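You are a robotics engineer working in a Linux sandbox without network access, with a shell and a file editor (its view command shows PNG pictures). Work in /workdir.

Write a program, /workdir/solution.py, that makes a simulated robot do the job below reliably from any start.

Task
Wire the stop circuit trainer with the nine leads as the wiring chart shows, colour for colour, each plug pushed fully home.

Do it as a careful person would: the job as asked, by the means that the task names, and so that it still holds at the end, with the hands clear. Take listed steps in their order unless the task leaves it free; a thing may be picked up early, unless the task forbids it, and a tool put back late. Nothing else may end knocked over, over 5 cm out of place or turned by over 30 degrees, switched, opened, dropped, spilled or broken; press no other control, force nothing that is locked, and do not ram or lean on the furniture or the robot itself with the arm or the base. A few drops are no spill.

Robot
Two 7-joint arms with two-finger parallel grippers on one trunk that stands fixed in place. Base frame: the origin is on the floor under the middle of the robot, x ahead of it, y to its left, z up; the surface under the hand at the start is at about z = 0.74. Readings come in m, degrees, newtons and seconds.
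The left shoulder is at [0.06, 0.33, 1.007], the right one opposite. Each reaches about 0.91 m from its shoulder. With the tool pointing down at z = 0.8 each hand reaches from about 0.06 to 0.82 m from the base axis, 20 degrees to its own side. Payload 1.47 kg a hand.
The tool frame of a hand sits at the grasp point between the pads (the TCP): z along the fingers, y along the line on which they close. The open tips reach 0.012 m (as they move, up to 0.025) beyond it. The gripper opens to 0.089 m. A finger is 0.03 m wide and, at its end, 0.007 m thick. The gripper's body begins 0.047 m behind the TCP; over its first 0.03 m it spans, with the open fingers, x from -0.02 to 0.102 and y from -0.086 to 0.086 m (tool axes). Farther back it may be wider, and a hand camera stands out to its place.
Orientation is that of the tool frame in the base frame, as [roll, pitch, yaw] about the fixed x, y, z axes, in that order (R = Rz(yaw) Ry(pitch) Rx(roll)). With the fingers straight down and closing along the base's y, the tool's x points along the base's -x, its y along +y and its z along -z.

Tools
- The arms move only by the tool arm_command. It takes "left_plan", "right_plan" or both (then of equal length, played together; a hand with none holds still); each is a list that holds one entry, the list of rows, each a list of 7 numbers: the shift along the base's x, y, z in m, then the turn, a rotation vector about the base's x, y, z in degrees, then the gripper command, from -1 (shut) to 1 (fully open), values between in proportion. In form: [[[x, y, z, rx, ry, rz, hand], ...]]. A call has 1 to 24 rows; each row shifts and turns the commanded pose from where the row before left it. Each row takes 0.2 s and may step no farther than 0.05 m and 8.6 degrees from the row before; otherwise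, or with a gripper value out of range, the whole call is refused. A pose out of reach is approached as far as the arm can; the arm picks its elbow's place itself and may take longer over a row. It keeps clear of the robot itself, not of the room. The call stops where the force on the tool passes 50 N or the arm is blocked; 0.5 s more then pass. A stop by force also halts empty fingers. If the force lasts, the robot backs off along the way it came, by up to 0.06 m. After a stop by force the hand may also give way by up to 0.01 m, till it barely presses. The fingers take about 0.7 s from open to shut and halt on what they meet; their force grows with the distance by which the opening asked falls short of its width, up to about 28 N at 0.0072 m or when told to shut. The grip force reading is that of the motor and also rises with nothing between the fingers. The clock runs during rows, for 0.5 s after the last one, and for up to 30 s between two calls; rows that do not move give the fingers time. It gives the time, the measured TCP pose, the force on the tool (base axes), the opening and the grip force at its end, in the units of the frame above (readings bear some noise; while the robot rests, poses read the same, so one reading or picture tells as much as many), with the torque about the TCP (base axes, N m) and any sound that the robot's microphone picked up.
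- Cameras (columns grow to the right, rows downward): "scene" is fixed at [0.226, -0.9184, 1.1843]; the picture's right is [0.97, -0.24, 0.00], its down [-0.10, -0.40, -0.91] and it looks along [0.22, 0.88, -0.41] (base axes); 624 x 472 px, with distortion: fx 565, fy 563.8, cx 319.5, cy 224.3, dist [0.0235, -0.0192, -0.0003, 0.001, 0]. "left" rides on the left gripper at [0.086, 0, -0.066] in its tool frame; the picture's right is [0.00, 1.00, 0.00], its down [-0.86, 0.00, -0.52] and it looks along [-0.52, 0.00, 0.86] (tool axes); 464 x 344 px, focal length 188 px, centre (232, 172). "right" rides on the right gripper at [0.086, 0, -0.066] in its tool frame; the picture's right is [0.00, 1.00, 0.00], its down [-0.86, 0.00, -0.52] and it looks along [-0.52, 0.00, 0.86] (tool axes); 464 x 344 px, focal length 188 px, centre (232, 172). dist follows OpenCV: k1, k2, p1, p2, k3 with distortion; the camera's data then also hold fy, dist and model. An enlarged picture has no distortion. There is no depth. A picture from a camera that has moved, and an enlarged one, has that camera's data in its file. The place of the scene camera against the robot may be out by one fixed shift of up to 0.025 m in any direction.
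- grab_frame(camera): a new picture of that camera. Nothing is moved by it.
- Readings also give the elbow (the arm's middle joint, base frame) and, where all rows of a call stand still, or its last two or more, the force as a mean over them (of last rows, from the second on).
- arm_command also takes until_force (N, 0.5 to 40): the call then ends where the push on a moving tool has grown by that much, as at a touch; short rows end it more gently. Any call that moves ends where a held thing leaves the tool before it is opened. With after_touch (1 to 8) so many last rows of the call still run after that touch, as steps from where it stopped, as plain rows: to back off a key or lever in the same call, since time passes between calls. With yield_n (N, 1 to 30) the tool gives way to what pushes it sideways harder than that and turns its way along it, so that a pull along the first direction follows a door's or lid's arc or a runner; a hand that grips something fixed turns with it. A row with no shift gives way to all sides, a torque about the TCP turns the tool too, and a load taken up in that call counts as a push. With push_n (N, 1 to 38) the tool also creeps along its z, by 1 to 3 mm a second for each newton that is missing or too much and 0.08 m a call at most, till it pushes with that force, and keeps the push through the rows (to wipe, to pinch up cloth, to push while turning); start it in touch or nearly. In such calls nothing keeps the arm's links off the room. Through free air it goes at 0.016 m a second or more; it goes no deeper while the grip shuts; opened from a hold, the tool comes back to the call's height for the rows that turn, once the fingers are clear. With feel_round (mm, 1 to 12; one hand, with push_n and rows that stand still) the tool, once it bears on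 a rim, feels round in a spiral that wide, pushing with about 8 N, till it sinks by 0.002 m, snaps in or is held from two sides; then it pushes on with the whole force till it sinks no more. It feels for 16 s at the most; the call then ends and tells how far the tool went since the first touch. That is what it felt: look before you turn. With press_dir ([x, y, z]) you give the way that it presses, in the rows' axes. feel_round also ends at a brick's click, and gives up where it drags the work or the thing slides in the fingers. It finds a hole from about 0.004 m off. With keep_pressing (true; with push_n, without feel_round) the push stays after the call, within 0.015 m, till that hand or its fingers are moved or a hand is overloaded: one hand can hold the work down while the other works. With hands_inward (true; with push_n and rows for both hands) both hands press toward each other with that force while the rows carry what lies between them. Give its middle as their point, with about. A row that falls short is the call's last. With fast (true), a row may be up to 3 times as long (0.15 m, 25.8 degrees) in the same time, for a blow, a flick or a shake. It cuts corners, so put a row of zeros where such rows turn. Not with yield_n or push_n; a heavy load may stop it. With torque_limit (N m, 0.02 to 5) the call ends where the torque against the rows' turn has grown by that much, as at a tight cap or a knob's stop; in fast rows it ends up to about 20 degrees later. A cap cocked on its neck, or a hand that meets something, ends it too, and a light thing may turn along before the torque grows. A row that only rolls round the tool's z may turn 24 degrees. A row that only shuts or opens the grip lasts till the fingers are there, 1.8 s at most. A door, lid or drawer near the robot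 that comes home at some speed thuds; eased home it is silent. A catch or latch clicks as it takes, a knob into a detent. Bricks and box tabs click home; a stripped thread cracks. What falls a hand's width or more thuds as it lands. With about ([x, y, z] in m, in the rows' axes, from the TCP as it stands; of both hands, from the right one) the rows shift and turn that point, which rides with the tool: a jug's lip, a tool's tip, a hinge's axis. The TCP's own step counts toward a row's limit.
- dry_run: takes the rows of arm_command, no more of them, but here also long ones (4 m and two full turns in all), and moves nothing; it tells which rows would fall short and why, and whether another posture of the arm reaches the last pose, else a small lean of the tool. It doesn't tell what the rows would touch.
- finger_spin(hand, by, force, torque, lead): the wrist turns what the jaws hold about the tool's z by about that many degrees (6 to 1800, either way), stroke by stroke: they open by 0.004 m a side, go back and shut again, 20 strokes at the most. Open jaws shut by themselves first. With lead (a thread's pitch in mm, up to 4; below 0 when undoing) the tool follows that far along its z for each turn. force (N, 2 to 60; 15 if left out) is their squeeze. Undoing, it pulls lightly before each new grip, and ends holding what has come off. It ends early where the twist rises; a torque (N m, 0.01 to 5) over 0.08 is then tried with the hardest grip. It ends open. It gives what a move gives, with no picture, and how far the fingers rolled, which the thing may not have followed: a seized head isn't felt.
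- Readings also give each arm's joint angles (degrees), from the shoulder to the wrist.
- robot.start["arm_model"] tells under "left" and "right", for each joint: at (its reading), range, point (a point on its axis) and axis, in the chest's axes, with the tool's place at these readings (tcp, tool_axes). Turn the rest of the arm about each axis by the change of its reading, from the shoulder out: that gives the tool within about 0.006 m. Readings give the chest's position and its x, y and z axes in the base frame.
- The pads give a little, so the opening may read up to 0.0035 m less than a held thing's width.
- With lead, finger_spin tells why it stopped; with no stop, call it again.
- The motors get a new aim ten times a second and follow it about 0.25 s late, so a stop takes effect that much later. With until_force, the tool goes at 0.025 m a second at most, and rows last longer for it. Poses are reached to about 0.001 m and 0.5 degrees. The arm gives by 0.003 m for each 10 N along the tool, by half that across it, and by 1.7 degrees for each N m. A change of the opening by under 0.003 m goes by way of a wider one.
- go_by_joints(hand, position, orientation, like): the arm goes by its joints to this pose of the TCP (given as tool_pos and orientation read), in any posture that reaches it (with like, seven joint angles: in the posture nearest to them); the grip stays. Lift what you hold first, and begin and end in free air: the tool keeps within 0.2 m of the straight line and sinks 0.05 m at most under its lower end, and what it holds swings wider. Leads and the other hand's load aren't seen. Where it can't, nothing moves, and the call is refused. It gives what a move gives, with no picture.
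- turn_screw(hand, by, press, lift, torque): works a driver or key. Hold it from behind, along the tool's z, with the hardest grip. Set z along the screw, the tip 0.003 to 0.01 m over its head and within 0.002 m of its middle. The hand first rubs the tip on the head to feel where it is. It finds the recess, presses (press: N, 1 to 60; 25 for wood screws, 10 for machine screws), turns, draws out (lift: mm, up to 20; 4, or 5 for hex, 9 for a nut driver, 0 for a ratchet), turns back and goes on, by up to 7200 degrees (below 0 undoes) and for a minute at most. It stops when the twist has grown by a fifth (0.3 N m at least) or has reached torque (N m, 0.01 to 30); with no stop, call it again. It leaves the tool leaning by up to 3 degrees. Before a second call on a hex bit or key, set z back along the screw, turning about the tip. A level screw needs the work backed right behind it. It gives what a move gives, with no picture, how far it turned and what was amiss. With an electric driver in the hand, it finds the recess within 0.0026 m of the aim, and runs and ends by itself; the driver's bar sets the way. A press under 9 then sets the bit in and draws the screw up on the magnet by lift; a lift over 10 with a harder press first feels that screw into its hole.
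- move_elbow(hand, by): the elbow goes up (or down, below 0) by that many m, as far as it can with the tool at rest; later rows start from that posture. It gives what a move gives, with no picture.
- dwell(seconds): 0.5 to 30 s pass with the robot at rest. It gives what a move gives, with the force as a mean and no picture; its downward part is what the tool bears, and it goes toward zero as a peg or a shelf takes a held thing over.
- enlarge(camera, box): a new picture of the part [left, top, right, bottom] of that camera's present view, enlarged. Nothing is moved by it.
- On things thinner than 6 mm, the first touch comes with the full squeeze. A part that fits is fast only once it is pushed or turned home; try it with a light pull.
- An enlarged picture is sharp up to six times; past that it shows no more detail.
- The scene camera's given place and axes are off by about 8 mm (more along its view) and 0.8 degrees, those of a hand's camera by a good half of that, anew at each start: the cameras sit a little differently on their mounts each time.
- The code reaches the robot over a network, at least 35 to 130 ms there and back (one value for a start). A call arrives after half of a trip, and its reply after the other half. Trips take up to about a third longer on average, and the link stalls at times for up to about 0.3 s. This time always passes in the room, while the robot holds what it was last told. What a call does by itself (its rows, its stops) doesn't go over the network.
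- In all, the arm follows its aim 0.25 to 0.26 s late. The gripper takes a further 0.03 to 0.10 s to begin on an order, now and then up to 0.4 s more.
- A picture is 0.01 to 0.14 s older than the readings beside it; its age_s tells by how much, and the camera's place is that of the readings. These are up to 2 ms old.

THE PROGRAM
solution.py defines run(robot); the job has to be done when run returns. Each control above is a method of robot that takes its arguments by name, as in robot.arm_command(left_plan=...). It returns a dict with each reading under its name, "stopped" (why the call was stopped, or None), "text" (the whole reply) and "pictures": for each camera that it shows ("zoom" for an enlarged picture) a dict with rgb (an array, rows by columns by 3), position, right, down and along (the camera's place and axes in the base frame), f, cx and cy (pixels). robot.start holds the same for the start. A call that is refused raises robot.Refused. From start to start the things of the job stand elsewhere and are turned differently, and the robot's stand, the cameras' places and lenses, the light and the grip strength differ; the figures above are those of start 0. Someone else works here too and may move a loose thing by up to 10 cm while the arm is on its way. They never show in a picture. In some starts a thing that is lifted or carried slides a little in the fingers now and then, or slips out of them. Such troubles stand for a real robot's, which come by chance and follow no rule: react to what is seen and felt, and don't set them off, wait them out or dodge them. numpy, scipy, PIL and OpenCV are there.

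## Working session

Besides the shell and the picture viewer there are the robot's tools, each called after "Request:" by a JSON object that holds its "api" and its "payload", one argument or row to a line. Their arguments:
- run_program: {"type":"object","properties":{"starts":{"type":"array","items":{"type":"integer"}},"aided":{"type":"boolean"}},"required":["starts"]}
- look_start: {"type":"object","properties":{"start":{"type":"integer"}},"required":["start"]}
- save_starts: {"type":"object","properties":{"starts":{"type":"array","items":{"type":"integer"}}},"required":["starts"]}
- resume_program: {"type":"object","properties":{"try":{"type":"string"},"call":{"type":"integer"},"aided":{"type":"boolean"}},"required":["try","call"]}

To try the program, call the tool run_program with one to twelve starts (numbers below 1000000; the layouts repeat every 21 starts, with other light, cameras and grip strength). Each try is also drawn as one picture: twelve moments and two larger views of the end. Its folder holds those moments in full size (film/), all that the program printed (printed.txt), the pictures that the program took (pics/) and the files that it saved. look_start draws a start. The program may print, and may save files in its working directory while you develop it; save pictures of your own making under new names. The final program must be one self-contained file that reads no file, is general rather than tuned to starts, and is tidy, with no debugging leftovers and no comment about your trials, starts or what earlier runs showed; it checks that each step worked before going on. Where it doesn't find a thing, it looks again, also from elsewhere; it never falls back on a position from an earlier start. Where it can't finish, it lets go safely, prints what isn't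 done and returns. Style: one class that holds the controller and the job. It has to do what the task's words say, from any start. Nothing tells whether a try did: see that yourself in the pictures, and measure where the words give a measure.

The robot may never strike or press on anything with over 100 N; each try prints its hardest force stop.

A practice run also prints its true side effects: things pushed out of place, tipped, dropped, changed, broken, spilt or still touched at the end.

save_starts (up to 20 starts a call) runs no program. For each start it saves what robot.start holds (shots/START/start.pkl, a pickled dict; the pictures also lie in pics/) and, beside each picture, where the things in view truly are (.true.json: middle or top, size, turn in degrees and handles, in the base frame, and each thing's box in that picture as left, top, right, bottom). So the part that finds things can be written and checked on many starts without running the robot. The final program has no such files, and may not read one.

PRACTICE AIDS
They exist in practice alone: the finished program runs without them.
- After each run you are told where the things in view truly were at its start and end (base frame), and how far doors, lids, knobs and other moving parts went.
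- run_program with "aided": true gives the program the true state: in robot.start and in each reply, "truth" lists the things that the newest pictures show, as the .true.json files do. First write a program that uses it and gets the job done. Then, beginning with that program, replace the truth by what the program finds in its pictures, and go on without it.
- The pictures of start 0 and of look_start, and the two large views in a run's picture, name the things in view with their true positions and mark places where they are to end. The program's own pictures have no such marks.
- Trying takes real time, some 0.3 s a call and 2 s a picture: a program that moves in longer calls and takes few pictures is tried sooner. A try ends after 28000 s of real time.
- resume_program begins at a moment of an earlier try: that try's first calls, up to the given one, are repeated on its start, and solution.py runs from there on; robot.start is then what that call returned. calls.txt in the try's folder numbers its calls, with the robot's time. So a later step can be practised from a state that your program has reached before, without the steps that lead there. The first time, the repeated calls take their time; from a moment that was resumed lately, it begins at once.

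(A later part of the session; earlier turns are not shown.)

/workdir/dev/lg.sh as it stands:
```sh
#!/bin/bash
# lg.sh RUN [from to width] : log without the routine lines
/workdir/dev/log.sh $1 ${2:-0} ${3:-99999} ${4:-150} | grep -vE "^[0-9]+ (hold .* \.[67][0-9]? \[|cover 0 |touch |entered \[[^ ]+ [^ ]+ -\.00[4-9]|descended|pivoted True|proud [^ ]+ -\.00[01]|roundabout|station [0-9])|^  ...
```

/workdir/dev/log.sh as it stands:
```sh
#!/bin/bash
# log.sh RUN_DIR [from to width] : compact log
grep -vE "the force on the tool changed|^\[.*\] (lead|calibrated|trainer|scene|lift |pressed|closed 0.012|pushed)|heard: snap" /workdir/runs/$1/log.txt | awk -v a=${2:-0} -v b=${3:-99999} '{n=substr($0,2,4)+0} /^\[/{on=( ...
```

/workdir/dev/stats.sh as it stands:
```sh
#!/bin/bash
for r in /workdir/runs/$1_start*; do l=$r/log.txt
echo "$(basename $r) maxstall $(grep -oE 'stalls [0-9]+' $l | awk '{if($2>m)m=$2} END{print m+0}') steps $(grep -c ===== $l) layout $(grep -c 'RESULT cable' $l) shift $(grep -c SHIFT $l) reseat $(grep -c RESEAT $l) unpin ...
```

Request:
{"api": "run_program", "payload": {
  "starts": [403,404,405,409,410,412,413,414,416,419]
}}

```text
start 403: the program ran to its end; ended at 3740 s after 2265 calls; force stops 0; side effects: none; picture: runs/038_start403/film.png
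truly, at the start (base frame, m): yellow lead middle [0.528, 0.392, 0.746]; yellow plug middle [0.514, 0.467, 0.746], turned -99.0 degrees; yellow plug middle [0.568, 0.45, 0.746], turned 169.0 degrees; yellow lead middle [0.41, 0.293, 0.764]; yellow plug middle [0.455, 0.39, 0.746], turned -61.0 degrees; yellow plug middle [0.467, 0.217, 0.746], turned 8.0 degrees; green lead middle [0.519, 0.168, 0.758]; green plug middle [0.45, 0.177, 0.747], turned 2.0 degrees; green plug middle [0.439, 0.073, 0.764], turned -33.0 degrees; green lead middle [0.5, 0.17, 0.76]; green plug middle [0.478, 0.113, 0.768], turned -49.0 degrees; green plug middle [0.465, 0.266, 0.746], turned 6.0 degrees; black lead middle [0.491, 0.263, 0.756]; black plug middle [0.393, 0.291, 0.746], turned 97.0 degrees; black plug middle [0.479, 0.328, 0.768], turned -77.0 degrees; blue lead middle [0.356, -0.258, 0.751]
truly, at the end (base frame, m): yellow lead middle [0.36, 0.157, 0.782]; yellow plug middle [0.337, 0.108, 0.781], turned 42.0 degrees; yellow plug middle [0.303, 0.198, 0.781], turned -45.0 degrees; yellow lead middle [0.43, 0.158, 0.784]; yellow plug middle [0.384, 0.197, 0.781], turned -65.0 degrees; yellow plug middle [0.382, 0.102, 0.781], turned -146.0 degrees; green lead middle [0.289, 0.178, 0.794]; green plug middle [0.337, 0.198, 0.781], turned 49.0 degrees; green plug middle [0.296, 0.103, 0.781], turned 113.0 degrees; green lead middle [0.293, 0.224, 0.782]; green plug middle [0.259, 0.199, 0.781], turned 13.0 degrees; green plug middle [0.259, 0.109, 0.781], turned 6.0 degrees; black lead middle [0.293, -0.083, 0.791]; black plug middle [0.261, 0.016, 0.781], turned -170.0 degrees; black plug middle [0.263, -0.068, 0.781], turned -132.0 degrees; blue lead middle [0.325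, -0.103, 0.784]
All nine leads are wired, and each plug was felt to be home.
18 seated; wall min 96 cpu 314

start 404: the program ran to its end; ended at 3385 s after 2083 calls; force stops 1, the hardest at 50 N; side effects: none; picture: runs/038_start404/film.png
truly, at the start (base frame, m): yellow lead middle [0.459, 0.291, 0.746]; yellow plug middle [0.407, 0.254, 0.747], turned 79.0 degrees; yellow plug middle [0.362, 0.25, 0.747], turned 56.0 degrees; yellow lead middle [0.491, 0.078, 0.76]; yellow plug middle [0.445, 0.101, 0.745], turned -104.0 degrees; yellow plug middle [0.455, -0.034, 0.746], turned -16.0 degrees; green lead middle [0.51, 0.093, 0.762]; green plug middle [0.453, 0.234, 0.749], turned 126.0 degrees; green plug middle [0.455, 0.035, 0.746], turned 176.0 degrees; green lead middle [0.606, -0.071, 0.745]; green plug middle [0.572, -0.095, 0.746], turned -141.0 degrees; green plug middle [0.562, -0.136, 0.746], turned 136.0 degrees; black lead middle [0.5, -0.088, 0.76]; black plug middle [0.454, -0.087, 0.746], turned 14.0 degrees; black plug middle [0.438, -0.125, 0.763], turned 5.0 degrees; blue lead middle [0.5, -0.31, 0.751]
truly, at the end (base frame, m): yellow lead middle [0.263, -0.118, 0.779]; yellow plug middle [0.336, -0.096, 0.781], turned 106.0 degrees; yellow plug middle [0.299, -0.009, 0.781], turned 167.0 degrees; yellow lead middle [0.313, -0.025, 0.793]; yellow plug middle [0.376, -0.093, 0.781], turned 68.0 degrees; yellow plug middle [0.376, -0.003, 0.781], turned 67.0 degrees; green lead middle [0.26, -0.062, 0.785]; green plug middle [0.337, -0.001, 0.781], turned 36.0 degrees; green plug middle [0.296, -0.096, 0.781], turned 103.0 degrees; green lead middle [0.253, 0.022, 0.778]; green plug middle [0.259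, -0.091, 0.781], turned 16.0 degrees; green plug middle [0.261, -0.001, 0.781], turned -8.0 degrees; black lead middle [0.276, -0.251, 0.787]; black plug middle [0.258, -0.176, 0.781], turned 28.0 degrees; black plug middle [0.257, -0.267, 0.781], turned 125.0 degrees; blue lead middle [0.344, -0.387, 0.767]
All nine leads are wired, and each plug was felt to be home.
18 seated; wall min 93 cpu 333

start 405: the program ran to its end; ended at 4752 s after 3040 calls; force stops 0; side effects: none; picture: runs/038_start405/film.png
truly, at the start (base frame, m): yellow lead middle [0.522, 0.264, 0.76]; yellow plug middle [0.46, 0.238, 0.745], turned -4.0 degrees; yellow plug middle [0.55, 0.327, 0.745], turned 175.0 degrees; yellow lead middle [0.416, 0.276, 0.746]; yellow plug middle [0.379, 0.232, 0.748], turned -158.0 degrees; yellow plug middle [0.374, 0.333, 0.747], turned 73.0 degrees; green lead middle [0.363, 0.406, 0.753]; green plug middle [0.294, 0.394, 0.745], turned 30.0 degrees; green plug middle [0.447, 0.33, 0.746], turned -113.0 degrees; green lead middle [0.483, 0.16, 0.762]; green plug middle [0.529, 0.287, 0.746], turned 69.0 degrees; green plug middle [0.45, 0.023, 0.746], turned 25.0 degrees; black lead middle [0.483, 0.021, 0.762]; black plug middle [0.463, 0.144, 0.747], turned -177.0 degrees; black plug middle [0.463, -0.091, 0.747], turned -173.0 degrees; blue lead middle [0.518, -0.146, 0.761]
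truly, at the end (base frame, m): yellow lead middle [0.319, 0.017, 0.795]; yellow plug middle [0.377, 0.092, 0.781], turned 145.0 degrees; yellow plug middle [0.376, 0.007, 0.781], turned 69.0 degrees; yellow lead middle [0.293, 0.029, 0.786]; yellow plug middle [0.297, 0.098, 0.781], turned 48.0 degrees; yellow plug middle [0.336, 0.003, 0.781], turned 120.0 degrees; green lead middle [0.272, 0.11, 0.791]; green plug middle [0.259, 0.009, 0.781], turned 8.0 degrees; green plug middle [0.26, 0.099, 0.781], turned 0.0 degrees; green lead middle [0.364, 0.058, 0.788]; green plug middle [0.338, 0.099, 0.781], turned 28.0 degrees; green plug middle [0.304, 0.003, 0.781], turned -114.0 degrees; black lead middle [0.282, -0.181, 0.787]; black plug middle [0.263, -0.168, 0.781], turned -140.0 degrees; black plug middle [0.262, -0.084, 0.781], turned -159.0 degrees; blue lead middle [0.282, -0.153, 0.799]
All nine leads are wired, and each plug was felt to be home.
18 seated; wall min 128 cpu 431

start 409: the program ran to its end; ended at 5962 s after 4029 calls; force stops 0; side effects: none; picture: runs/038_start409/film.png
truly, at the start (base frame, m): yellow lead middle [0.488, 0.66, 0.755]; yellow plug middle [0.391, 0.637, 0.746], turned -162.0 degrees; yellow plug middle [0.458, 0.667, 0.745], turned -101.0 degrees; yellow lead middle [0.609, 0.54, 0.755]; yellow plug middle [0.504, 0.565, 0.747], turned -145.0 degrees; yellow plug middle [0.568, 0.553, 0.746], turned -100.0 degrees; green lead middle [0.48, 0.569, 0.75]; green plug middle [0.416, 0.564, 0.747], turned 78.0 degrees; green plug middle [0.408, 0.484, 0.747], turned 81.0 degrees; green lead middle [0.541, 0.504, 0.764]; green plug middle [0.492, 0.41, 0.747], turned 21.0 degrees; green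 plug middle [0.487, 0.501, 0.745], turned -118.0 degrees; black lead middle [0.644, 0.203, 0.748]; black plug middle [0.619, 0.193, 0.746], turned -86.0 degrees; black plug middle [0.606, 0.158, 0.746], turned 26.0 degrees; blue lead middle [0.484, 0.148, 0.743]
truly, at the end (base frame, m): yellow lead middle [0.497, 0.307, 0.803]; yellow plug middle [0.433, 0.348, 0.781], turned -46.0 degrees; yellow plug middle [0.433, 0.252, 0.781], turned -139.0 degrees; yellow lead middle [0.285, 0.303, 0.79]; yellow plug middle [0.347, 0.348, 0.781], turned 53.0 degrees; yellow plug middle [0.387, 0.258, 0.781], turned 53.0 degrees; green lead middle [0.22, 0.331, 0.787]; green plug middle [0.306, 0.254, 0.781], turned 97.0 degrees; green plug middle [0.306, 0.347, 0.781], turned 66.0 degrees; green lead middle [0.352, 0.327, 0.799]; green plug middle [0.387, 0.348, 0.781], turned 52.0 degrees; green plug middle [0.347, 0.258, 0.781], turned 45.0 degrees; black lead middle [0.235, 0.083, 0.758]; black plug middle [0.306, 0.083, 0.781], turned 119.0 degrees; black plug middle [0.306, 0.17, 0.781], turned 86.0 degrees; blue lead middle [0.488, 0.15, 0.743]
Not done: blue M to V-
16 seated; wall min 145 cpu 636

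start 410: the program ran to its end; ended at 4916 s after 2980 calls; force stops 0; side effects: none; picture: runs/038_start410/film.png
truly, at the start (base frame, m): yellow lead middle [0.523, 0.397, 0.746]; yellow plug middle [0.452, 0.468, 0.746], turned 33.0 degrees; yellow plug middle [0.529, 0.418, 0.746], turned -83.0 degrees; yellow lead middle [0.423, 0.355, 0.747]; yellow plug middle [0.5, 0.26, 0.746], turned -12.0 degrees; yellow plug middle [0.471, 0.36, 0.745], turned -120.0 degrees; green lead middle [0.383, 0.266, 0.747]; green plug middle [0.295, 0.297, 0.746], turned 133.0 degrees; green plug middle [0.378, 0.324, 0.746], turned 54.0 degrees; green lead middle [0.484, 0.298, 0.756]; green plug middle [0.547, 0.369, 0.746], turned -168.0 degrees; green plug middle [0.497, 0.148, 0.747], turned 133.0 degrees; black lead middle [0.573, -0.094, 0.755]; black plug middle [0.503, -0.103, 0.747], turned -168.0 degrees; black plug middle [0.544, -0.007, 0.768], turned -90.0 degrees; blue lead middle [0.576, 0.021, 0.758]
truly, at the end (base frame, m): yellow lead middle [0.351, 0.11, 0.786]; yellow plug middle [0.354, 0.143, 0.781], turned -113.0 degrees; yellow plug middle [0.386, 0.053, 0.781], turned 116.0 degrees; yellow lead middle [0.516, 0.108, 0.785]; yellow plug middle [0.434, 0.146, 0.781], turned -78.0 degrees; yellow plug middle [0.433, 0.058, 0.781], turned -42.0 degrees; green lead middle [0.232, 0.148, 0.759]; green plug middle [0.307, 0.148, 0.781], turned 44.0 degrees; green plug middle [0.306, 0.057, 0.781], turned 57.0 degrees; green lead middle [0.404, 0.14, 0.788]; green plug middle [0.347, 0.058, 0.781], turned 49.0 degrees; green plug middle [0.389, 0.149, 0.781], turned 11.0 degrees; black lead middle [0.296, -0.145, 0.781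]; black plug middle [0.306, -0.032, 0.781], turned 113.0 degrees; black plug middle [0.308, -0.119, 0.781], turned 153.0 degrees; blue lead middle [0.4, -0.102, 0.794]
All nine leads are wired, and each plug was felt to be home.
18 seated; wall min 129 cpu 444

start 412: the program ran to its end; ended at 3718 s after 2338 calls; force stops 1, the hardest at 50 N; side effects: none; picture: runs/038_start412/film.png
truly, at the start (base frame, m): yellow lead middle [0.709, 0.276, 0.75]; yellow plug middle [0.622, 0.239, 0.746], turned -167.0 degrees; yellow plug middle [0.676, 0.192, 0.746], turned -77.0 degrees; yellow lead middle [0.374, 0.184, 0.75]; yellow plug middle [0.444, 0.107, 0.747], turned -164.0 degrees; yellow plug middle [0.359, 0.219, 0.745], turned -83.0 degrees; green lead middle [0.618, 0.012, 0.749]; green plug middle [0.611, -0.023, 0.764], turned 80.0 degrees; green plug middle [0.615, -0.066, 0.746], turned -17.0 degrees; green lead middle [0.57, -0.029, 0.756]; green plug middle [0.502, 0.097, 0.747], turned 19.0 degrees; green plug middle [0.51, -0.095, 0.747], turned -38.0 degrees; black lead middle [0.537, -0.227, 0.764]; black plug middle [0.499, -0.351, 0.746], turned -77.0 degrees; black plug middle [0.545, -0.157, 0.768], turned -90.0 degrees; blue lead middle [0.658, -0.184, 0.757]
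truly, at the end (base frame, m): yellow lead middle [0.505, -0.022, 0.789]; yellow plug middle [0.434, -0.003, 0.781], turned -65.0 degrees; yellow plug middle [0.434, -0.094, 0.781], turned -80.0 degrees; yellow lead middle [0.354, -0.013, 0.79]; yellow plug middle [0.346, -0.003, 0.781], turned 65.0 degrees; yellow plug middle [0.386, -0.092, 0.781], turned 59.0 degrees; green lead middle [0.291, 0.007, 0.782]; green plug middle [0.307, -0.001, 0.781], turned 37.0 degrees; green plug middle [0.306, -0.093, 0.781], turned 72.0 degrees; green lead middle [0.306, -0.034, 0.781]; green plug middle [0.346, -0.093, 0.781], turned 69.0 degrees; green plug middle [0.389, 0.0, 0.781], turned 7.0 degrees; black lead middle [0.302, -0.273, 0.785]; black plug middle [0.306, -0.181, 0.781], turned 105.0 degrees; black plug middle [0.307, -0.268, 0.781], turned 134.0 degrees; blue lead middle [0.356, -0.272, 0.814]
All nine leads are wired, and each plug was felt to be home.
18 seated; wall min 101 cpu 326

start 413: the program ran to its end; ended at 4296 s after 2631 calls; force stops 2, the hardest at 50 N; side effects: none; picture: runs/038_start413/film.png
truly, at the start (base frame, m): yellow lead middle [0.482, 0.362, 0.747]; yellow plug middle [0.435, 0.377, 0.746], turned -7.0 degrees; yellow plug middle [0.471, 0.478, 0.746], turned 132.0 degrees; yellow lead middle [0.555, 0.303, 0.748]; yellow plug middle [0.498, 0.386, 0.746], turned 115.0 degrees; yellow plug middle [0.538, 0.377, 0.747], turned 6.0 degrees; green lead middle [0.683, 0.235, 0.749]; green plug middle [0.679, 0.373, 0.746], turned -12.0 degrees; green plug middle [0.573, 0.108, 0.761], turned -29.0 degrees; green lead middle [0.618, -0.076, 0.755]; green plug middle [0.558, -0.161, 0.747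], turned -63.0 degrees; black lead middle [0.598, 0.076, 0.761]; black plug middle [0.555, 0.083, 0.746], turned 165.0 degrees; black plug middle [0.56, -0.019, 0.757], turned 27.0 degrees; blue lead middle [0.665, -0.003, 0.761]; blue plug middle [0.68, -0.026, 0.751], turned 103.0 degrees
truly, at the end (base frame, m): yellow lead middle [0.52, 0.12, 0.774]; yellow plug middle [0.476, 0.195, 0.781], turned 93.0 degrees; yellow plug middle [0.484, 0.107, 0.781], turned -64.0 degrees; yellow lead middle [0.396, 0.177, 0.788]; yellow plug middle [0.404, 0.193, 0.781], turned -122.0 degrees; yellow plug middle [0.436, 0.103, 0.781], turned 112.0 degrees; green lead middle [0.277, 0.19, 0.769]; green plug middle [0.356, 0.106, 0.781], turned 85.0 degrees; green plug middle [0.357, 0.198, 0.781], turned 50.0 degrees; green lead middle [0.352, 0.162, 0.798]; green plug middle [0.396, 0.104, 0.781], turned 100.0 degrees; green plug middle [0.436, 0.197, 0.781], turned 63.0 degrees; black lead middle [0.284, -0.036, 0.742]; black plug middle [0.356, 0.022, 0.781], turned 65.0 degrees; black plug middle [0.356, -0.067, 0.781], turned 126.0 degrees; blue lead middle [0.409, -0.097, 0.786]
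All nine leads are wired, and each plug was felt to be home.
18 seated; wall min 113 cpu 362

start 414: the program ran to its end; ended at 4225 s after 2585 calls; force stops 1, the hardest at 50 N; side effects: none; picture: runs/038_start414/film.png
truly, at the start (base frame, m): yellow lead middle [0.532, 0.276, 0.765]; yellow plug middle [0.459, 0.247, 0.746], turned 125.0 degrees; yellow plug middle [0.461, 0.296, 0.746], turned 36.0 degrees; yellow lead middle [0.691, 0.228, 0.748]; yellow plug middle [0.619, 0.281, 0.747], turned 60.0 degrees; yellow plug middle [0.594, 0.147, 0.768], turned -90.0 degrees; green lead middle [0.6, 0.119, 0.765]; green plug middle [0.549, 0.095, 0.745], turned -25.0 degrees; green lead middle [0.612, 0.181, 0.75]; green plug middle [0.62, 0.334, 0.746], turned -47.0 degrees; green plug middle [0.595, 0.012, 0.768], turned -89.0 degrees; black lead middle [0.605, -0.031, 0.763]; black plug middle [0.555, 0.03, 0.746], turned 24.0 degrees; blue lead middle [0.635, -0.334, 0.75]; blue plug middle [0.541, -0.323, 0.747], turned 16.0 degrees; blue plug middle [0.67, -0.419, 0.747], turned -134.0 degrees
truly, at the end (base frame, m): yellow lead middle [0.335, 0.035, 0.776]; yellow plug middle [0.396, 0.097, 0.781], turned 62.0 degrees; yellow plug middle [0.436, 0.004, 0.781], turned 104.0 degrees; yellow lead middle [0.489, 0.064, 0.794]; yellow plug middle [0.476, 0.006, 0.781], turned 76.0 degrees; yellow plug middle [0.476, 0.098, 0.781], turned 56.0 degrees; green lead middle [0.441, 0.061, 0.795]; green plug middle [0.396, 0.006, 0.781], turned 83.0 degrees; green plug middle [0.437, 0.099, 0.781], turned 38.0 degrees; green lead middle [0.354, 0.079, 0.801]; green plug middle [0.356, 0.006, 0.781], turned 75.0 degrees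; green plug middle [0.357, 0.098, 0.781], turned 48.0 degrees; black lead middle [0.328, -0.184, 0.792]; black plug middle [0.356, -0.081, 0.781], turned 111.0 degrees; black plug middle [0.356, -0.167, 0.781], turned 120.0 degrees; blue lead middle [0.443, -0.187, 0.785]
All nine leads are wired, and each plug was felt to be home.
18 seated; wall min 117 cpu 381

start 416: the program ran to its end; ended at 4501 s after 2796 calls; force stops 2, the hardest at 50 N; side effects: none; picture: runs/038_start416/film.png
truly, at the start (base frame, m): yellow lead middle [0.556, 0.029, 0.758]; yellow plug middle [0.504, -0.005, 0.747], turned 55.0 degrees; yellow plug middle [0.501, -0.074, 0.747], turned 40.0 degrees; yellow lead middle [0.585, 0.224, 0.764]; yellow plug middle [0.589, 0.278, 0.745], turned -54.0 degrees; yellow plug middle [0.551, 0.265, 0.746], turned -119.0 degrees; green lead middle [0.382, 0.193, 0.743]; green plug middle [0.354, 0.287, 0.746], turned -24.0 degrees; green plug middle [0.331, 0.237, 0.746], turned 37.0 degrees; green lead middle [0.54, 0.065, 0.757]; green plug middle [0.482, 0.143, 0.746], turned -89.0 degrees; green plug middle [0.544, -0.039, 0.768], turned -90.0 degrees; black lead middle [0.512, -0.059, 0.761]; black plug middle [0.521, 0.082, 0.768], turned 100.0 degrees; black plug middle [0.51, -0.208, 0.747], turned 167.0 degrees; blue lead middle [0.539, -0.156, 0.755]
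truly, at the end (base frame, m): yellow lead middle [0.48, -0.027, 0.781]; yellow plug middle [0.432, 0.041, 0.781], turned -158.0 degrees; yellow plug middle [0.434, -0.043, 0.781], turned -58.0 degrees; yellow lead middle [0.397, 0.052, 0.781]; yellow plug middle [0.347, 0.048, 0.781], turned 42.0 degrees; yellow plug middle [0.386, -0.042, 0.781], turned 53.0 degrees; green lead middle [0.313, 0.024, 0.784]; green plug middle [0.306, -0.047, 0.781], turned 111.0 degrees; green plug middle [0.306, 0.048, 0.781], turned 54.0 degrees; green lead middle [0.346, 0.019, 0.798]; green plug middle [0.347, -0.042, 0.781], turned 44.0 degrees; green plug middle [0.39, 0.041, 0.781], turned 180.0 degrees; black lead middle [0.339, -0.146, 0.781]; black plug middle [0.306, -0.13, 0.781], turned 96.0 degrees; black plug middle [0.309, -0.211, 0.781], turned 11.0 degrees; blue lead middle [0.406, -0.238, 0.79]
All nine leads are wired, and each plug was felt to be home.
18 seated; wall min 120 cpu 418

start 419: the program ran to its end; ended at 6952 s after 4353 calls; force stops 0; side effects: none; picture: runs/038_start419/film.png
truly, at the start (base frame, m): yellow lead middle [0.559, 0.192, 0.751]; yellow plug middle [0.511, 0.105, 0.747], turned -170.0 degrees; yellow plug middle [0.607, 0.33, 0.746], turned -76.0 degrees; yellow lead middle [0.539, 0.292, 0.757]; yellow plug middle [0.464, 0.321, 0.746], turned 145.0 degrees; yellow plug middle [0.52, 0.377, 0.747], turned -139.0 degrees; green lead middle [0.511, 0.073, 0.763]; green plug middle [0.515, -0.025, 0.764], turned 61.0 degrees; green plug middle [0.503, 0.19, 0.746], turned -113.0 degrees; green lead middle [0.499, 0.152, 0.751]; green plug middle [0.536, 0.215, 0.768], turned 96.0 degrees; green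 plug middle [0.442, 0.243, 0.747], turned -19.0 degrees; black lead middle [0.526, -0.107, 0.761]; black plug middle [0.5, 0.055, 0.746], turned 41.0 degrees; black plug middle [0.492, -0.255, 0.747], turned -9.0 degrees; blue lead middle [0.547, -0.264, 0.758]
truly, at the end (base frame, m): yellow lead middle [0.483, 0.045, 0.783]; yellow plug middle [0.433, 0.008, 0.781], turned -43.0 degrees; yellow plug middle [0.434, 0.097, 0.781], turned -69.0 degrees; yellow lead middle [0.314, 0.032, 0.781]; yellow plug middle [0.346, 0.097, 0.781], turned 58.0 degrees; yellow plug middle [0.387, 0.002, 0.781], turned 127.0 degrees; green lead middle [0.351, 0.094, 0.798]; green plug middle [0.387, 0.099, 0.781], turned 37.0 degrees; green plug middle [0.346, 0.004, 0.781], turned 100.0 degrees; green lead middle [0.248, 0.062, 0.764]; green plug middle [0.306, 0.008, 0.781], turned 50.0 degrees; green plug middle [0.307, 0.098, 0.781], turned 52.0 degrees; black lead middle [0.249, -0.126, 0.749]; black plug middle [0.306, -0.167, 0.781], turned 125.0 degrees; black plug middle [0.306, -0.08, 0.781], turned 91.0 degrees; blue lead middle [0.335, -0.304, 0.758]
Not done: blue M to V-, red K to IN
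14 seated; wall min 175 cpu 669
```

```bash
cd /workdir; dev/stats.sh 038; grep -c ERROR runs/038_start*/log.txt; grep -hE "HANGING|PINCHED" runs/038_start*/log.txt | sed 's/np.int64//g'| cut -c1-130
```

```text
038_start403 maxstall 2 steps 29 layout 5 shift 0 reseat 0 unpinch 1 looks 0 putdown 0 left 0 nottaken 0 pivF 0 noswing 0 unreach 0 wall 0 refused 0 pop 0 thud 2 sweep 0
038_start404 maxstall 2 steps 25 layout 4 shift 0 reseat 1 unpinch 0 looks 0 putdown 0 left 0 nottaken 0 pivF 0 noswing 0 unreach 0 wall 0 refused 0 pop 1 thud 0 sweep 0
038_start405 maxstall 4 steps 43 layout 7 shift 2 reseat 3 unpinch 7 looks 1 putdown 1 left 1 nottaken 0 pivF 0 noswing 0 unreach 0 wall 0 refused 1 pop 2 thud 0 sweep 0
038_start409 maxstall 19 steps 72 layout 30 shift 2 reseat 3 unpinch 3 looks 0 putdown 7 left 0 nottaken 1 pivF 0 noswing 0 unreach 0 wall 0 refused 0 pop 4 thud 0 sweep 2
038_start410 maxstall 3 steps 42 layout 12 shift 5 reseat 1 unpinch 2 looks 1 putdown 0 left 0 nottaken 2 pivF 0 noswing 0 unreach 0 wall 0 refused 3 pop 1 thud 0 sweep 2
038_start412 maxstall 5 steps 33 layout 7 shift 0 reseat 2 unpinch 3 looks 0 putdown 1 left 0 nottaken 0 pivF 0 noswing 0 unreach 0 wall 0 refused 0 pop 2 thud 1 sweep 4
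038_start413 maxstall 3 steps 34 layout 4 shift 2 reseat 2 unpinch 4 looks 0 putdown 1 left 0 nottaken 1 pivF 0 noswing 0 unreach 0 wall 0 refused 0 pop 2 thud 0 sweep 8
038_start414 maxstall 4 steps 34 layout 8 shift 1 reseat 1 unpinch 3 looks 0 putdown 0 left 0 nottaken 1 pivF 0 noswing 0 unreach 0 wall 0 refused 0 pop 1 thud 0 sweep 4
038_start416 maxstall 5 steps 39 layout 9 shift 1 reseat 2 unpinch 6 looks 0 putdown 0 left 0 nottaken 0 pivF 0 noswing 0 unreach 0 wall 0 refused 0 pop 2 thud 0 sweep 0
038_start419 maxstall 5 steps 64 layout 26 shift 0 reseat 9 unpinch 5 looks 0 putdown 23 left 0 nottaken 8 pivF 0 noswing 0 unreach 0 wall 0 refused 0 pop 8 thud 2 sweep 4
runs/038_start403/log.txt:0
runs/038_start404/log.txt:0
runs/038_start405/log.txt:0
runs/038_start409/log.txt:0
runs/038_start410/log.txt:0
runs/038_start412/log.txt:0
runs/038_start413/log.txt:0
runs/038_start414/log.txt:0
runs/038_start416/log.txt:0
runs/038_start419/log.txt:0
[1642 2775.8   263] HANGING D [inf, inf] [33, 35] [-0.2548  0.967   0.    ] [-0.1989  0.98   -0.    ]
[1914 3229.3   291] HANGING P [inf, inf] [24, 35] [ 0.7032 -0.711   0.    ] [ 0.2028 -0.9792  0.    ]
[ 268  453.0    58] HANGING D [(17), (16)] [35, 35] [-0.4992  0.8665  0.    ] [-0.201   0.9796 -0.    ]
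[ 349  574.4    80] HANGING H [inf, inf] [35, 35] [-0.201   0.9796 -0.    ] [0.1626 0.9867 0.    ]
[ 826 1375.9   186] HANGING P [inf, inf] [22, 35] [-0.8486 -0.5291 -0.    ] [-0.3491  0.9371  0.    ]
[ 563  913.1   134] HANGING D [inf, inf] [35, 35] [-0.5026  0.8645 -0.    ] [-0.2032  0.9791  0.    ]
[1777 2851.7   306] HANGING P [inf, inf] [22, 35] [ 0.7064 -0.7078 -0.    ] [ 0.415  -0.9098 -0.    ]
[2096 3335.2   341] PINCHED 0.0021
[2135 3385.6   342] PINCHED 0.0021
[2162 3420.6   344] PINCHED 0.0018
[2246 3816.1   379] PINCHED 0.0021
```

```bash
cd /workdir; for r in 409 419; do echo == $r; grep "=====" runs/038_start$r/log.txt | sed -E 's/\[ *([0-9]+) .*===== ([0-9]+) .*stalls ([0-9]+) pops ([0-9]+)/\1:\2s\3p\4/' | tr '\n' ' '; echo; done
```

```text
== 409
80:0s0p0 177:1s0p0 261:2s0p0 321:3s0p0 407:4s0p0 474:5s0p0 565:6s0p0 619:7s0p0 707:8s0p0 725:8s1p0 787:8s2p0 850:8s3p0 938:9s0p0 1019:10s0p0 1081:11s0p0 1168:12s0p0 1227:13s0p0 1313:14s0p0 1345:14s1p0 1435:15s0p0 1522:16s0p0 1522:16s1p0 1551:16s2p0 1606:16s3p0 1663:16s4p0 1710:16s5p0 1767:16s6p0 1813:16s7p0 1858:16s8p0 1912:16s9p1 2012:15s9p0 2067:15s10p0 2149:16s0p0 2171:15s1p0 2222:15s2p0 2271:15s3p0 2329:15s4p0 2416:16s0p0 2425:16s1p0 2464:16s2p0 2509:16s3p0 2547:16s4p0 2593:16s5p0 2630:16s6p0 2688:16s7p0 2733:16s8p0 2789:16s9p0 2842:15s10p0 2927:16s11p0 2961:16s12p0 2985:16s13p0 3020:16s14p0 3083:16s0p0 3120:16s1p0 3159:16s2p0 3199:16s3p0 3237:16s4p0 3276:16s5p0 3321:16s6p0 3367:16s7p0 3404:16s8p0 3459:16s9p0 3513:16s10p0 3558:16s11p0 3612:16s12p0 3666:16s13p0 3720:16s14p0 3766:16s15p0 3819:16s16p0 3864:16s17p0 3922:16s18p0 3981:16s19p0 
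== 419
83:0s0p0 194:1s0p0 290:2s0p0 352:3s0p0 441:4s0p0 471:4s1p0 591:5s0p0 690:6s1p0 708:6s0p0 794:7s0p0 894:8s1p0 918:8s2p0 940:8s3p0 1008:8s0p0 1075:8s1p0 1139:8s2p0 1232:9s0p0 1332:10s1p0 1363:10s0p0 1397:10s1p0 1461:10s2p0 1517:10s3p0 1583:10s4p0 1680:11s0p0 1739:11s1p0 1801:11s2p0 1898:12s0p0 1921:11s1p0 2036:12s0p0 2067:12s1p0 2168:13s0p0 2262:14s0p0 2282:14s1p0 2346:14s2p0 2406:13s3p0 2496:14s0p0 2524:14s1p0 2580:14s2p0 2642:14s3p0 2703:13s4p0 2855:13s5p0 2980:14s0p0 3038:14s1p0 3101:14s2p0 3164:14s3p0 3221:13s4p0 3313:14s0p0 3334:14s1p0 3396:14s2p0 3461:14s3p0 3520:13s4p0 3613:14s0p0 3641:14s1p0 3706:14s2p0 3766:13s3p0 3863:14s4p0 3884:14s0p0 3910:14s1p0 3973:14s2p0 4035:14s3p0 4095:13s4p0 4198:14s0p0 4223:14s1p0 4284:14s2p0 
```

```bash
cd /workdir; dev/lg.sh 038_start409 1500 1915 170 | grep -vE "scene|station|^[0-9]+ (closed|lift )" | head -80
```

```text
1519 proud G 3.3e-05
1522 RESULT second G True
1522 ===== 16 ['C', 'G'] stalls 0 pops 0
1522 choices
1522 ===== 16 ['C', 'G'] stalls 1 pops 0
1551 choices
1551 ===== 16 ['C', 'G'] stalls 2 pops 0
1581 choices <blue cable190 M left [-90 -309 32] c21.1+27.0> <blue cable197 M left [50 -105 5] c43.3+7.5>
1589 refined to <blue cable190 M left [-98 -303 31] c7.1+0.0>
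1599 lay out [-.03 .27 . ] None .0022
1599 put down .0022
1606 RESULT cable M False
1606 ===== 16 ['C', 'G'] stalls 3 pops 0
1637 choices <blue cable190 M left [-73 -318 28] c28.2+27.0>
1646 refined to <blue cable190 M left [-75 -318 25] c8.5+0.0>
1656 lay out [-.04 .27 . ] None .0023
1656 put down .0023
1663 RESULT cable M False
1663 ===== 16 ['C', 'G'] stalls 4 pops 0
1694 choices <blue cable27 M left [54 -274 3] c32.3+7.6> <blue cable190 M left [-69 -327 14] c43.1+27.0>
1703 refined to <blue cable27 M left [54 -274 3] c30.8+0.0>
1710 RESULT cable M False
1710 ===== 16 ['C', 'G'] stalls 5 pops 0
1740 choices <blue cable27 M left [56 -275 3] c48.0+7.4> <blue cable190 M left [-85 -329 33] c41.5+27.0>
1748 refined to <blue cable27 M left [56 -275 3] c43.2+0.0>
1756 refined to <blue cable190 M left [-86 -330 29] c10.0+0.0>
1764 not taken .0 [-.8 -.0998 -.4 ] None
1767 RESULT cable M False
1767 ===== 16 ['C', 'G'] stalls 6 pops 0
1798 choices <blue cable28 M left [55 -273 3] c45.1+7.5> <blue cable190 M left [-71 -326 27] c30.3+27.0>
1806 refined to <blue cable28 M left [54 -274 4] c43.8+0.0>
1813 RESULT cable M False
1813 ===== 16 ['C', 'G'] stalls 7 pops 0
1843 choices <blue cable27 M left [55 -273 3] c49.4+7.5> <blue cable190 M left [-93 -318 32] c42.2+27.0>
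1851 refined to <blue cable27 M left [54 -274 4] c48.4+0.0>
1858 RESULT cable M False
1858 ===== 16 ['C', 'G'] stalls 8 pops 0
1888 choices <blue cable190 M left [-103 -306 22] c37.8+27.0> <blue cable28 M left [58 -276 3] c64.2+7.5>
1896 refined to <blue cable190 M left [-102 -302 22] c14.6+0.0>
1905 lay out [-.02 .26 . ] None .0022
1905 put down .0022
1907 cmd left 3 [-.1019 -.2975 .1421 -78.2 -. -.1 ] w .0022 F [-.4 -1.1 -1.1] ['heard: pop']
1912 RESULT cable M False
1912 ===== 16 ['C', 'G'] stalls 9 pops 1
```

```bash
cd /workdir; ls runs/038_start409/scenes | tr '\n' ' ' | tail -c 1100; cat dev/t_f.py
```

```text
g 0574.png 0647.png 0655.png 0718.png 0752.png 0765.png 0815.png 0826.png 0879.png 0888.png 0968.png 0976.png 1029.png 1110.png 1121.png 1179.png 1257.png 1267.png 1324.png 1374.png 1385.png 1463.png 1474.png 1551.png 1581.png 1589.png 1637.png 1646.png 1694.png 1703.png 1740.png 1748.png 1756.png 1798.png 1806.png 1843.png 1851.png 1888.png 1896.png 2042.png 2050.png 2097.png 2105.png 2202.png 2213.png 2253.png 2262.png 2301.png 2310.png 2358.png 2368.png 2425.png 2455.png 2464.png 2494.png 2502.png 2539.png 2547.png 2576.png 2585.png 2621.png 2630.png 2661.png 2670.png 2718.png 2726.png 2763.png 2772.png 2819.png 2874.png 2883.png 2937.png 2972.png 2996.png 3111.png 3120.png 3150.png 3159.png 3190.png 3199.png 3228.png 3237.png 3268.png 3276.png 3306.png 3314.png 3352.png 3360.png 3396.png 3404.png 3435.png 3444.png 3452.png 3489.png 3497.png 3506.png 3542.png 3551.png 3588.png 3597.png 3605.png 3642.png 3651.png 3659.png 3696.png 3705.png 3713.png 3750.png 3759.png 3795.png 3804.png 3812.png 3848.png 3857.png 3894.png 3905.png 3915.png 3953.png 3964.png 3974.png 4011.png 4020.png # t_f.py RUN:call[:n] ... : the scene at that call with its last views
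from vis import *
ims=[]
for d in sys.argv[1:]:
    d,c,*n=d.split(':'); d='/workdir/runs/'+d; c=int(c); V=[v for v in views(d,c-30,c) if v['hand']!='scene']
    sc=cv2.imread(d+'/scenes/%04d.png'%c); f=min(464/sc.shape[1],344/sc.shape[0])
    ims+=[V[-int(k)]['rgb'][...,::-1] for k in (n[0].split(',') if n else (1,3))]+[cv2.resize(sc,None,fx=f,fy=f,interpolation=cv2.INTER_AREA)]
mont(ims,'/workdir/pics/a.png',3,0.95)
```

View /workdir/runs/038_start409/scenes/1551.png

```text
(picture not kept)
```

```bash
cd /workdir/dev; python t_f.py 038_start409:1551:1,2,3,4,5,6,7,8 ; grep -E "^\[15(51|81)" ../runs/038_start409/log.txt | cut -c1-200
```

```text
[1551 2610.3   243] leads b2/6/29/b0.0
[1551 2610.3   243] scene [1525, 1536, 1544] (78,79,6 q73 m62) (80,-272,6 q76 m74)
[1551 2610.3   243] lead blue [array([0.078, 0.079, 0.006]), array([ 0.08 , -0.272,  0.006])] doubt 6 buried 0.0
[1551 2610.3   243] choices
[1551 2610.3   243] ===== 16 ['C', 'G'] stalls 2 pops 0
[1581 2653.1   248] leads b2/5/28/b0.0
[1581 2653.1   248] scene [1554, 1565, 1575] (78,79,6 q74 m50) (80,-273,7 q74 m62)
[1581 2653.1   248] lead blue [array([0.078, 0.079, 0.006]), array([ 0.08 , -0.273,  0.007])] doubt 5 buried 0.0
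[1581 2653.1   249] choices <blue cable190 M left [ -90 -309   32] c21.1+27.0> <blue cable197 M left [  50 -105    5] c43.3+7.5>
```

View /workdir/pics/a.png

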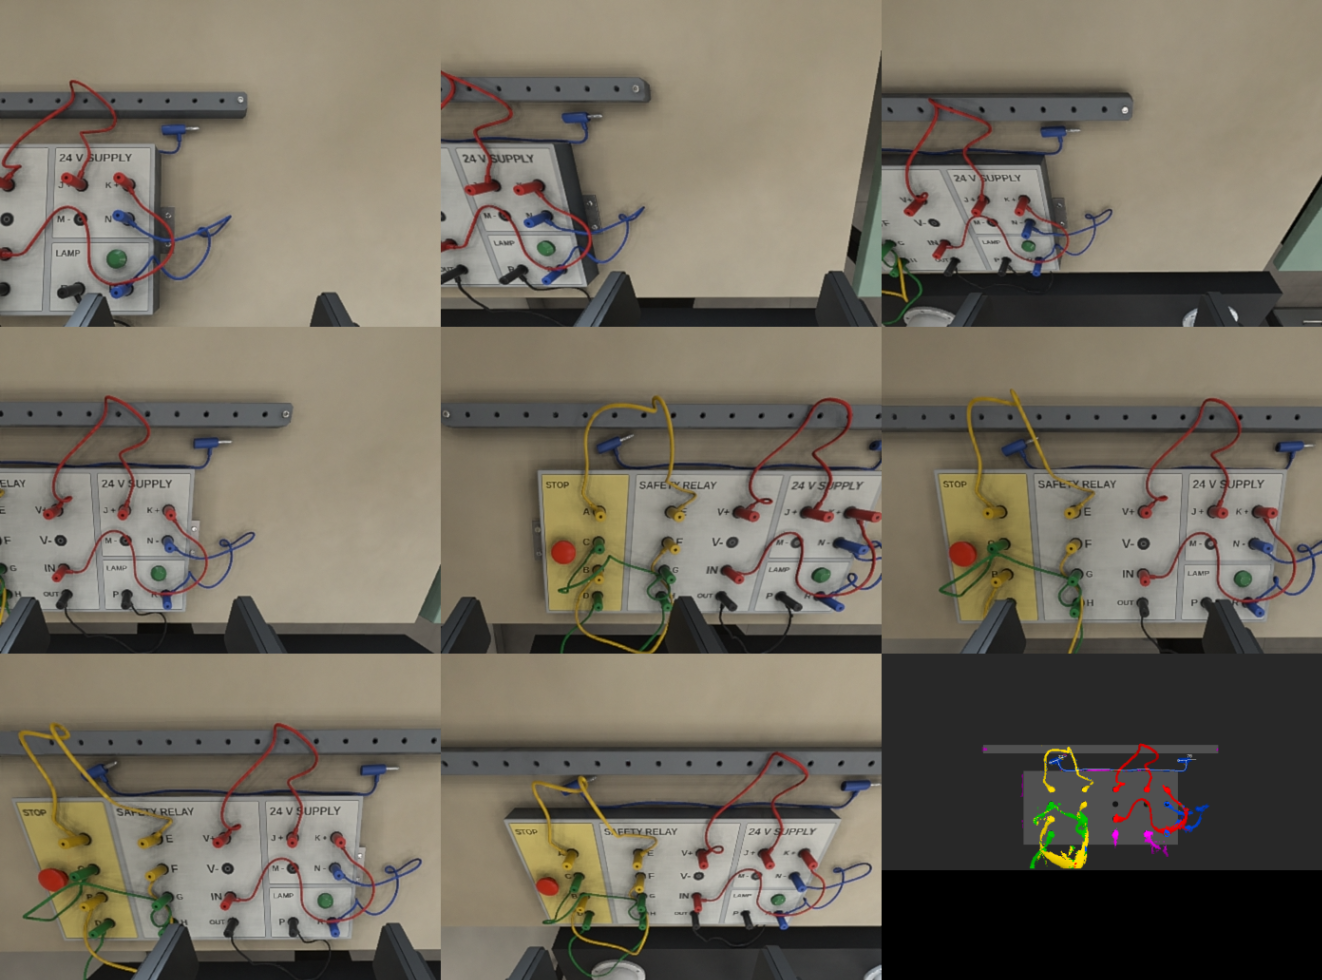

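```bash
cd /workdir; dev/lg.sh 038_start419 2255 2720 170 | grep -vE "scene|station|^[0-9]+ (closed|lift )" | head -70
```

```text
2259 proud N 6.6e-05
2262 RESULT second N True
2262 ===== 14 ['R', 'N'] stalls 0 pops 0
2262 choices <red cable77 K right [120 -257 42] c2.0+28.6> <red plug K right [-31 -299 7] c9.8+21.6> <blue cable148 M right [134 -308 35] c6.8+34.3>
2272 refined to <red cable77 K right [120 -257 42] c2.0+0.0>
2282 RESULT cable K False
2282 ===== 14 ['R', 'N'] stalls 1 pops 0
2313 choices <red plug K right [-31 -299 6] c9.6+4.9> <red cable87 K right [117 -272 43] c3.6+11.9> <blue cable148 M right [139 -310 36] c8.1+35.8>
2328 refined <red plug K right [-31 -299 6] c1.7+0.0>
2328 refined to <red plug K right [-31 -299 6] c1.7+0.0>
2340 spot None .0122
2340 put down .0122
2346 RESULT plug K False
2346 ===== 14 ['R', 'N'] stalls 2 pops 0
2378 RESEAT V+ <red plug K right [0 -85 50] c15.2+0.0>
2391 cmd right 6 {'until_force': 25} [.0002 -.0839 .1066 -28.2 .2 .1 ] w .0125 F [.6 -.7 .2] ['heard: pop']
2394 spot None .0125
2394 put down .0125
2404 proud V+ -1
2406 ===== 13 ['R', 'N'] stalls 3 pops 0
2438 partner [([.0083, -.0981, .0413])] doubt -2 margin 28 [-.01 -.48 . ]
2447 refined <red plug V+ right [9 -98 41] c0.9+0.0> <red cable67 V+ right [-31 -67 38] c3.1+0.0>
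2456 spot [-.02 -.48 . ] .0125
2467 approach (([.19, -.14, .31, -72.4, 9. , . ]), (7.3), (6.5))
2493 proud V+ -3.3e-05
2496 RESULT second V+ True
2496 ===== 14 ['N', 'V+'] stalls 0 pops 0
2496 choices <red cable98 K right [3 -289 21] c4.2+9.1> <red plug K right [-42 -300 10] c13.8+2.9>
2506 refined to <red cable78 K right [-13 -281 16] c2.7+0.0>
2518 lay out [.07 -.45 . ] None .0024
2518 put down .0024
2524 RESULT cable K False
2524 ===== 14 ['N', 'V+'] stalls 1 pops 0
2555 choices <red cable57 K right [121 -240 43] c3.5+14.3> <red plug K right [-39 -285 16] c11.1+8.0> <blue cable148 M right [133 -309 33] c8.0+35.9>
2569 refined to <red cable57 K right [121 -240 43] c2.3+0.0>
2580 RESULT cable K False
2580 ===== 14 ['N', 'V+'] stalls 2 pops 0
2611 choices <red cable138 K right [9 -304 33] c6.7+13.1> <red plug K right [-39 -286 16] c13.6+6.8> <blue cable148 M right [137 -310 35] c7.8+36.2> <blue cable190 M righ
2625 refined to <red cable98 K right [-6 -273 47] c4.1+0.0>
2636 lay out [. -.45 . ] None .0024
2636 put down .0024
2642 RESULT cable K False
2642 ===== 14 ['N', 'V+'] stalls 3 pops 0
2674 RESEAT V+ <red plug K right [0 -85 50] c4.0+0.0>
2685 cmd right 6 {'until_force': 25} [.0012 -.0859 .1078 105.2 -. .1 ] w .012 F [-.1 -.7 .6] ['heard: pop']
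2688 spot None .0125
2688 put down .0125
2701 proud V+ -1
2703 ===== 13 ['R', 'N'] stalls 4 pops 0
```

```bash
cd /workdir; ls runs/038_start419/scenes | tr '\n' ' ' | tail -c 700
```

```text
63.png 1273.png 1341.png 1374.png 1430.png 1444.png 1493.png 1506.png 1549.png 1562.png 1617.png 1630.png 1714.png 1728.png 1770.png 1784.png 1833.png 1846.png 1954.png 1963.png 2051.png 2099.png 2113.png 2202.png 2217.png 2272.png 2313.png 2328.png 2378.png 2438.png 2447.png 2506.png 2555.png 2569.png 2611.png 2625.png 2674.png 2736.png 2749.png 2886.png 2900.png 3013.png 3027.png 3070.png 3084.png 3133.png 3146.png 3195.png 3255.png 3264.png 3323.png 3365.png 3379.png 3429.png 3443.png 3492.png 3555.png 3564.png 3624.png 3675.png 3689.png 3739.png 3800.png 3809.png 3872.png 3899.png 3942.png 3956.png 4005.png 4018.png 4068.png 4129.png 4138.png 4212.png 4254.png 4268.png 4315.png 4328.png 
```

View /workdir/runs/038_start419/scenes/2313.png

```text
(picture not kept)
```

```bash
cd /workdir/dev; python t_f.py 038_start419:2313:1,2,3,4,10,11,12,9 ; grep -E "^\[(2313|2438|2555|2611)" ../runs/038_start419/log.txt | cut -c1-200 | grep -E "lead"
```

```text
[2313 3735.6   350] leads b2/17/28/b1.3 r2/16/26/b0.1
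[2313 3735.6   350] lead blue [array([ 0.08 , -0.194,  0.006]), array([ 0.082, -0.316,  0.006])] doubt 17 buried 1.3
[2313 3735.6   351] lead red [array([ 0.133, -0.2  ,  0.012]), array([-0.031, -0.299,  0.006])] doubt 16 buried 0.1
[2438 3947.5   378] leads b2/20/9/b1.3 r2/-2/28/b0.0 r2/17/22/b0.0
[2555 4133.5   394] leads b2/17/28/b1.3 r2/16/24/b0.3
[2555 4133.5   394] lead blue [array([ 0.081, -0.194,  0.006]), array([ 0.084, -0.317,  0.007])] doubt 17 buried 1.3
[2555 4133.5   394] lead red [array([ 0.133, -0.2  ,  0.012]), array([-0.039, -0.285,  0.016])] doubt 16 buried 0.3
[2611 4218.0   409] leads b2/21/25/b1.3 r2/15/25/b0.2
[2611 4218.0   409] lead blue [array([ 0.081, -0.194,  0.006]), array([ 0.084, -0.316,  0.007])] doubt 21 buried 1.3
[2611 4218.0   410] lead red [array([ 0.133, -0.199,  0.012]), array([-0.039, -0.286,  0.016])] doubt 15 buried 0.2
```

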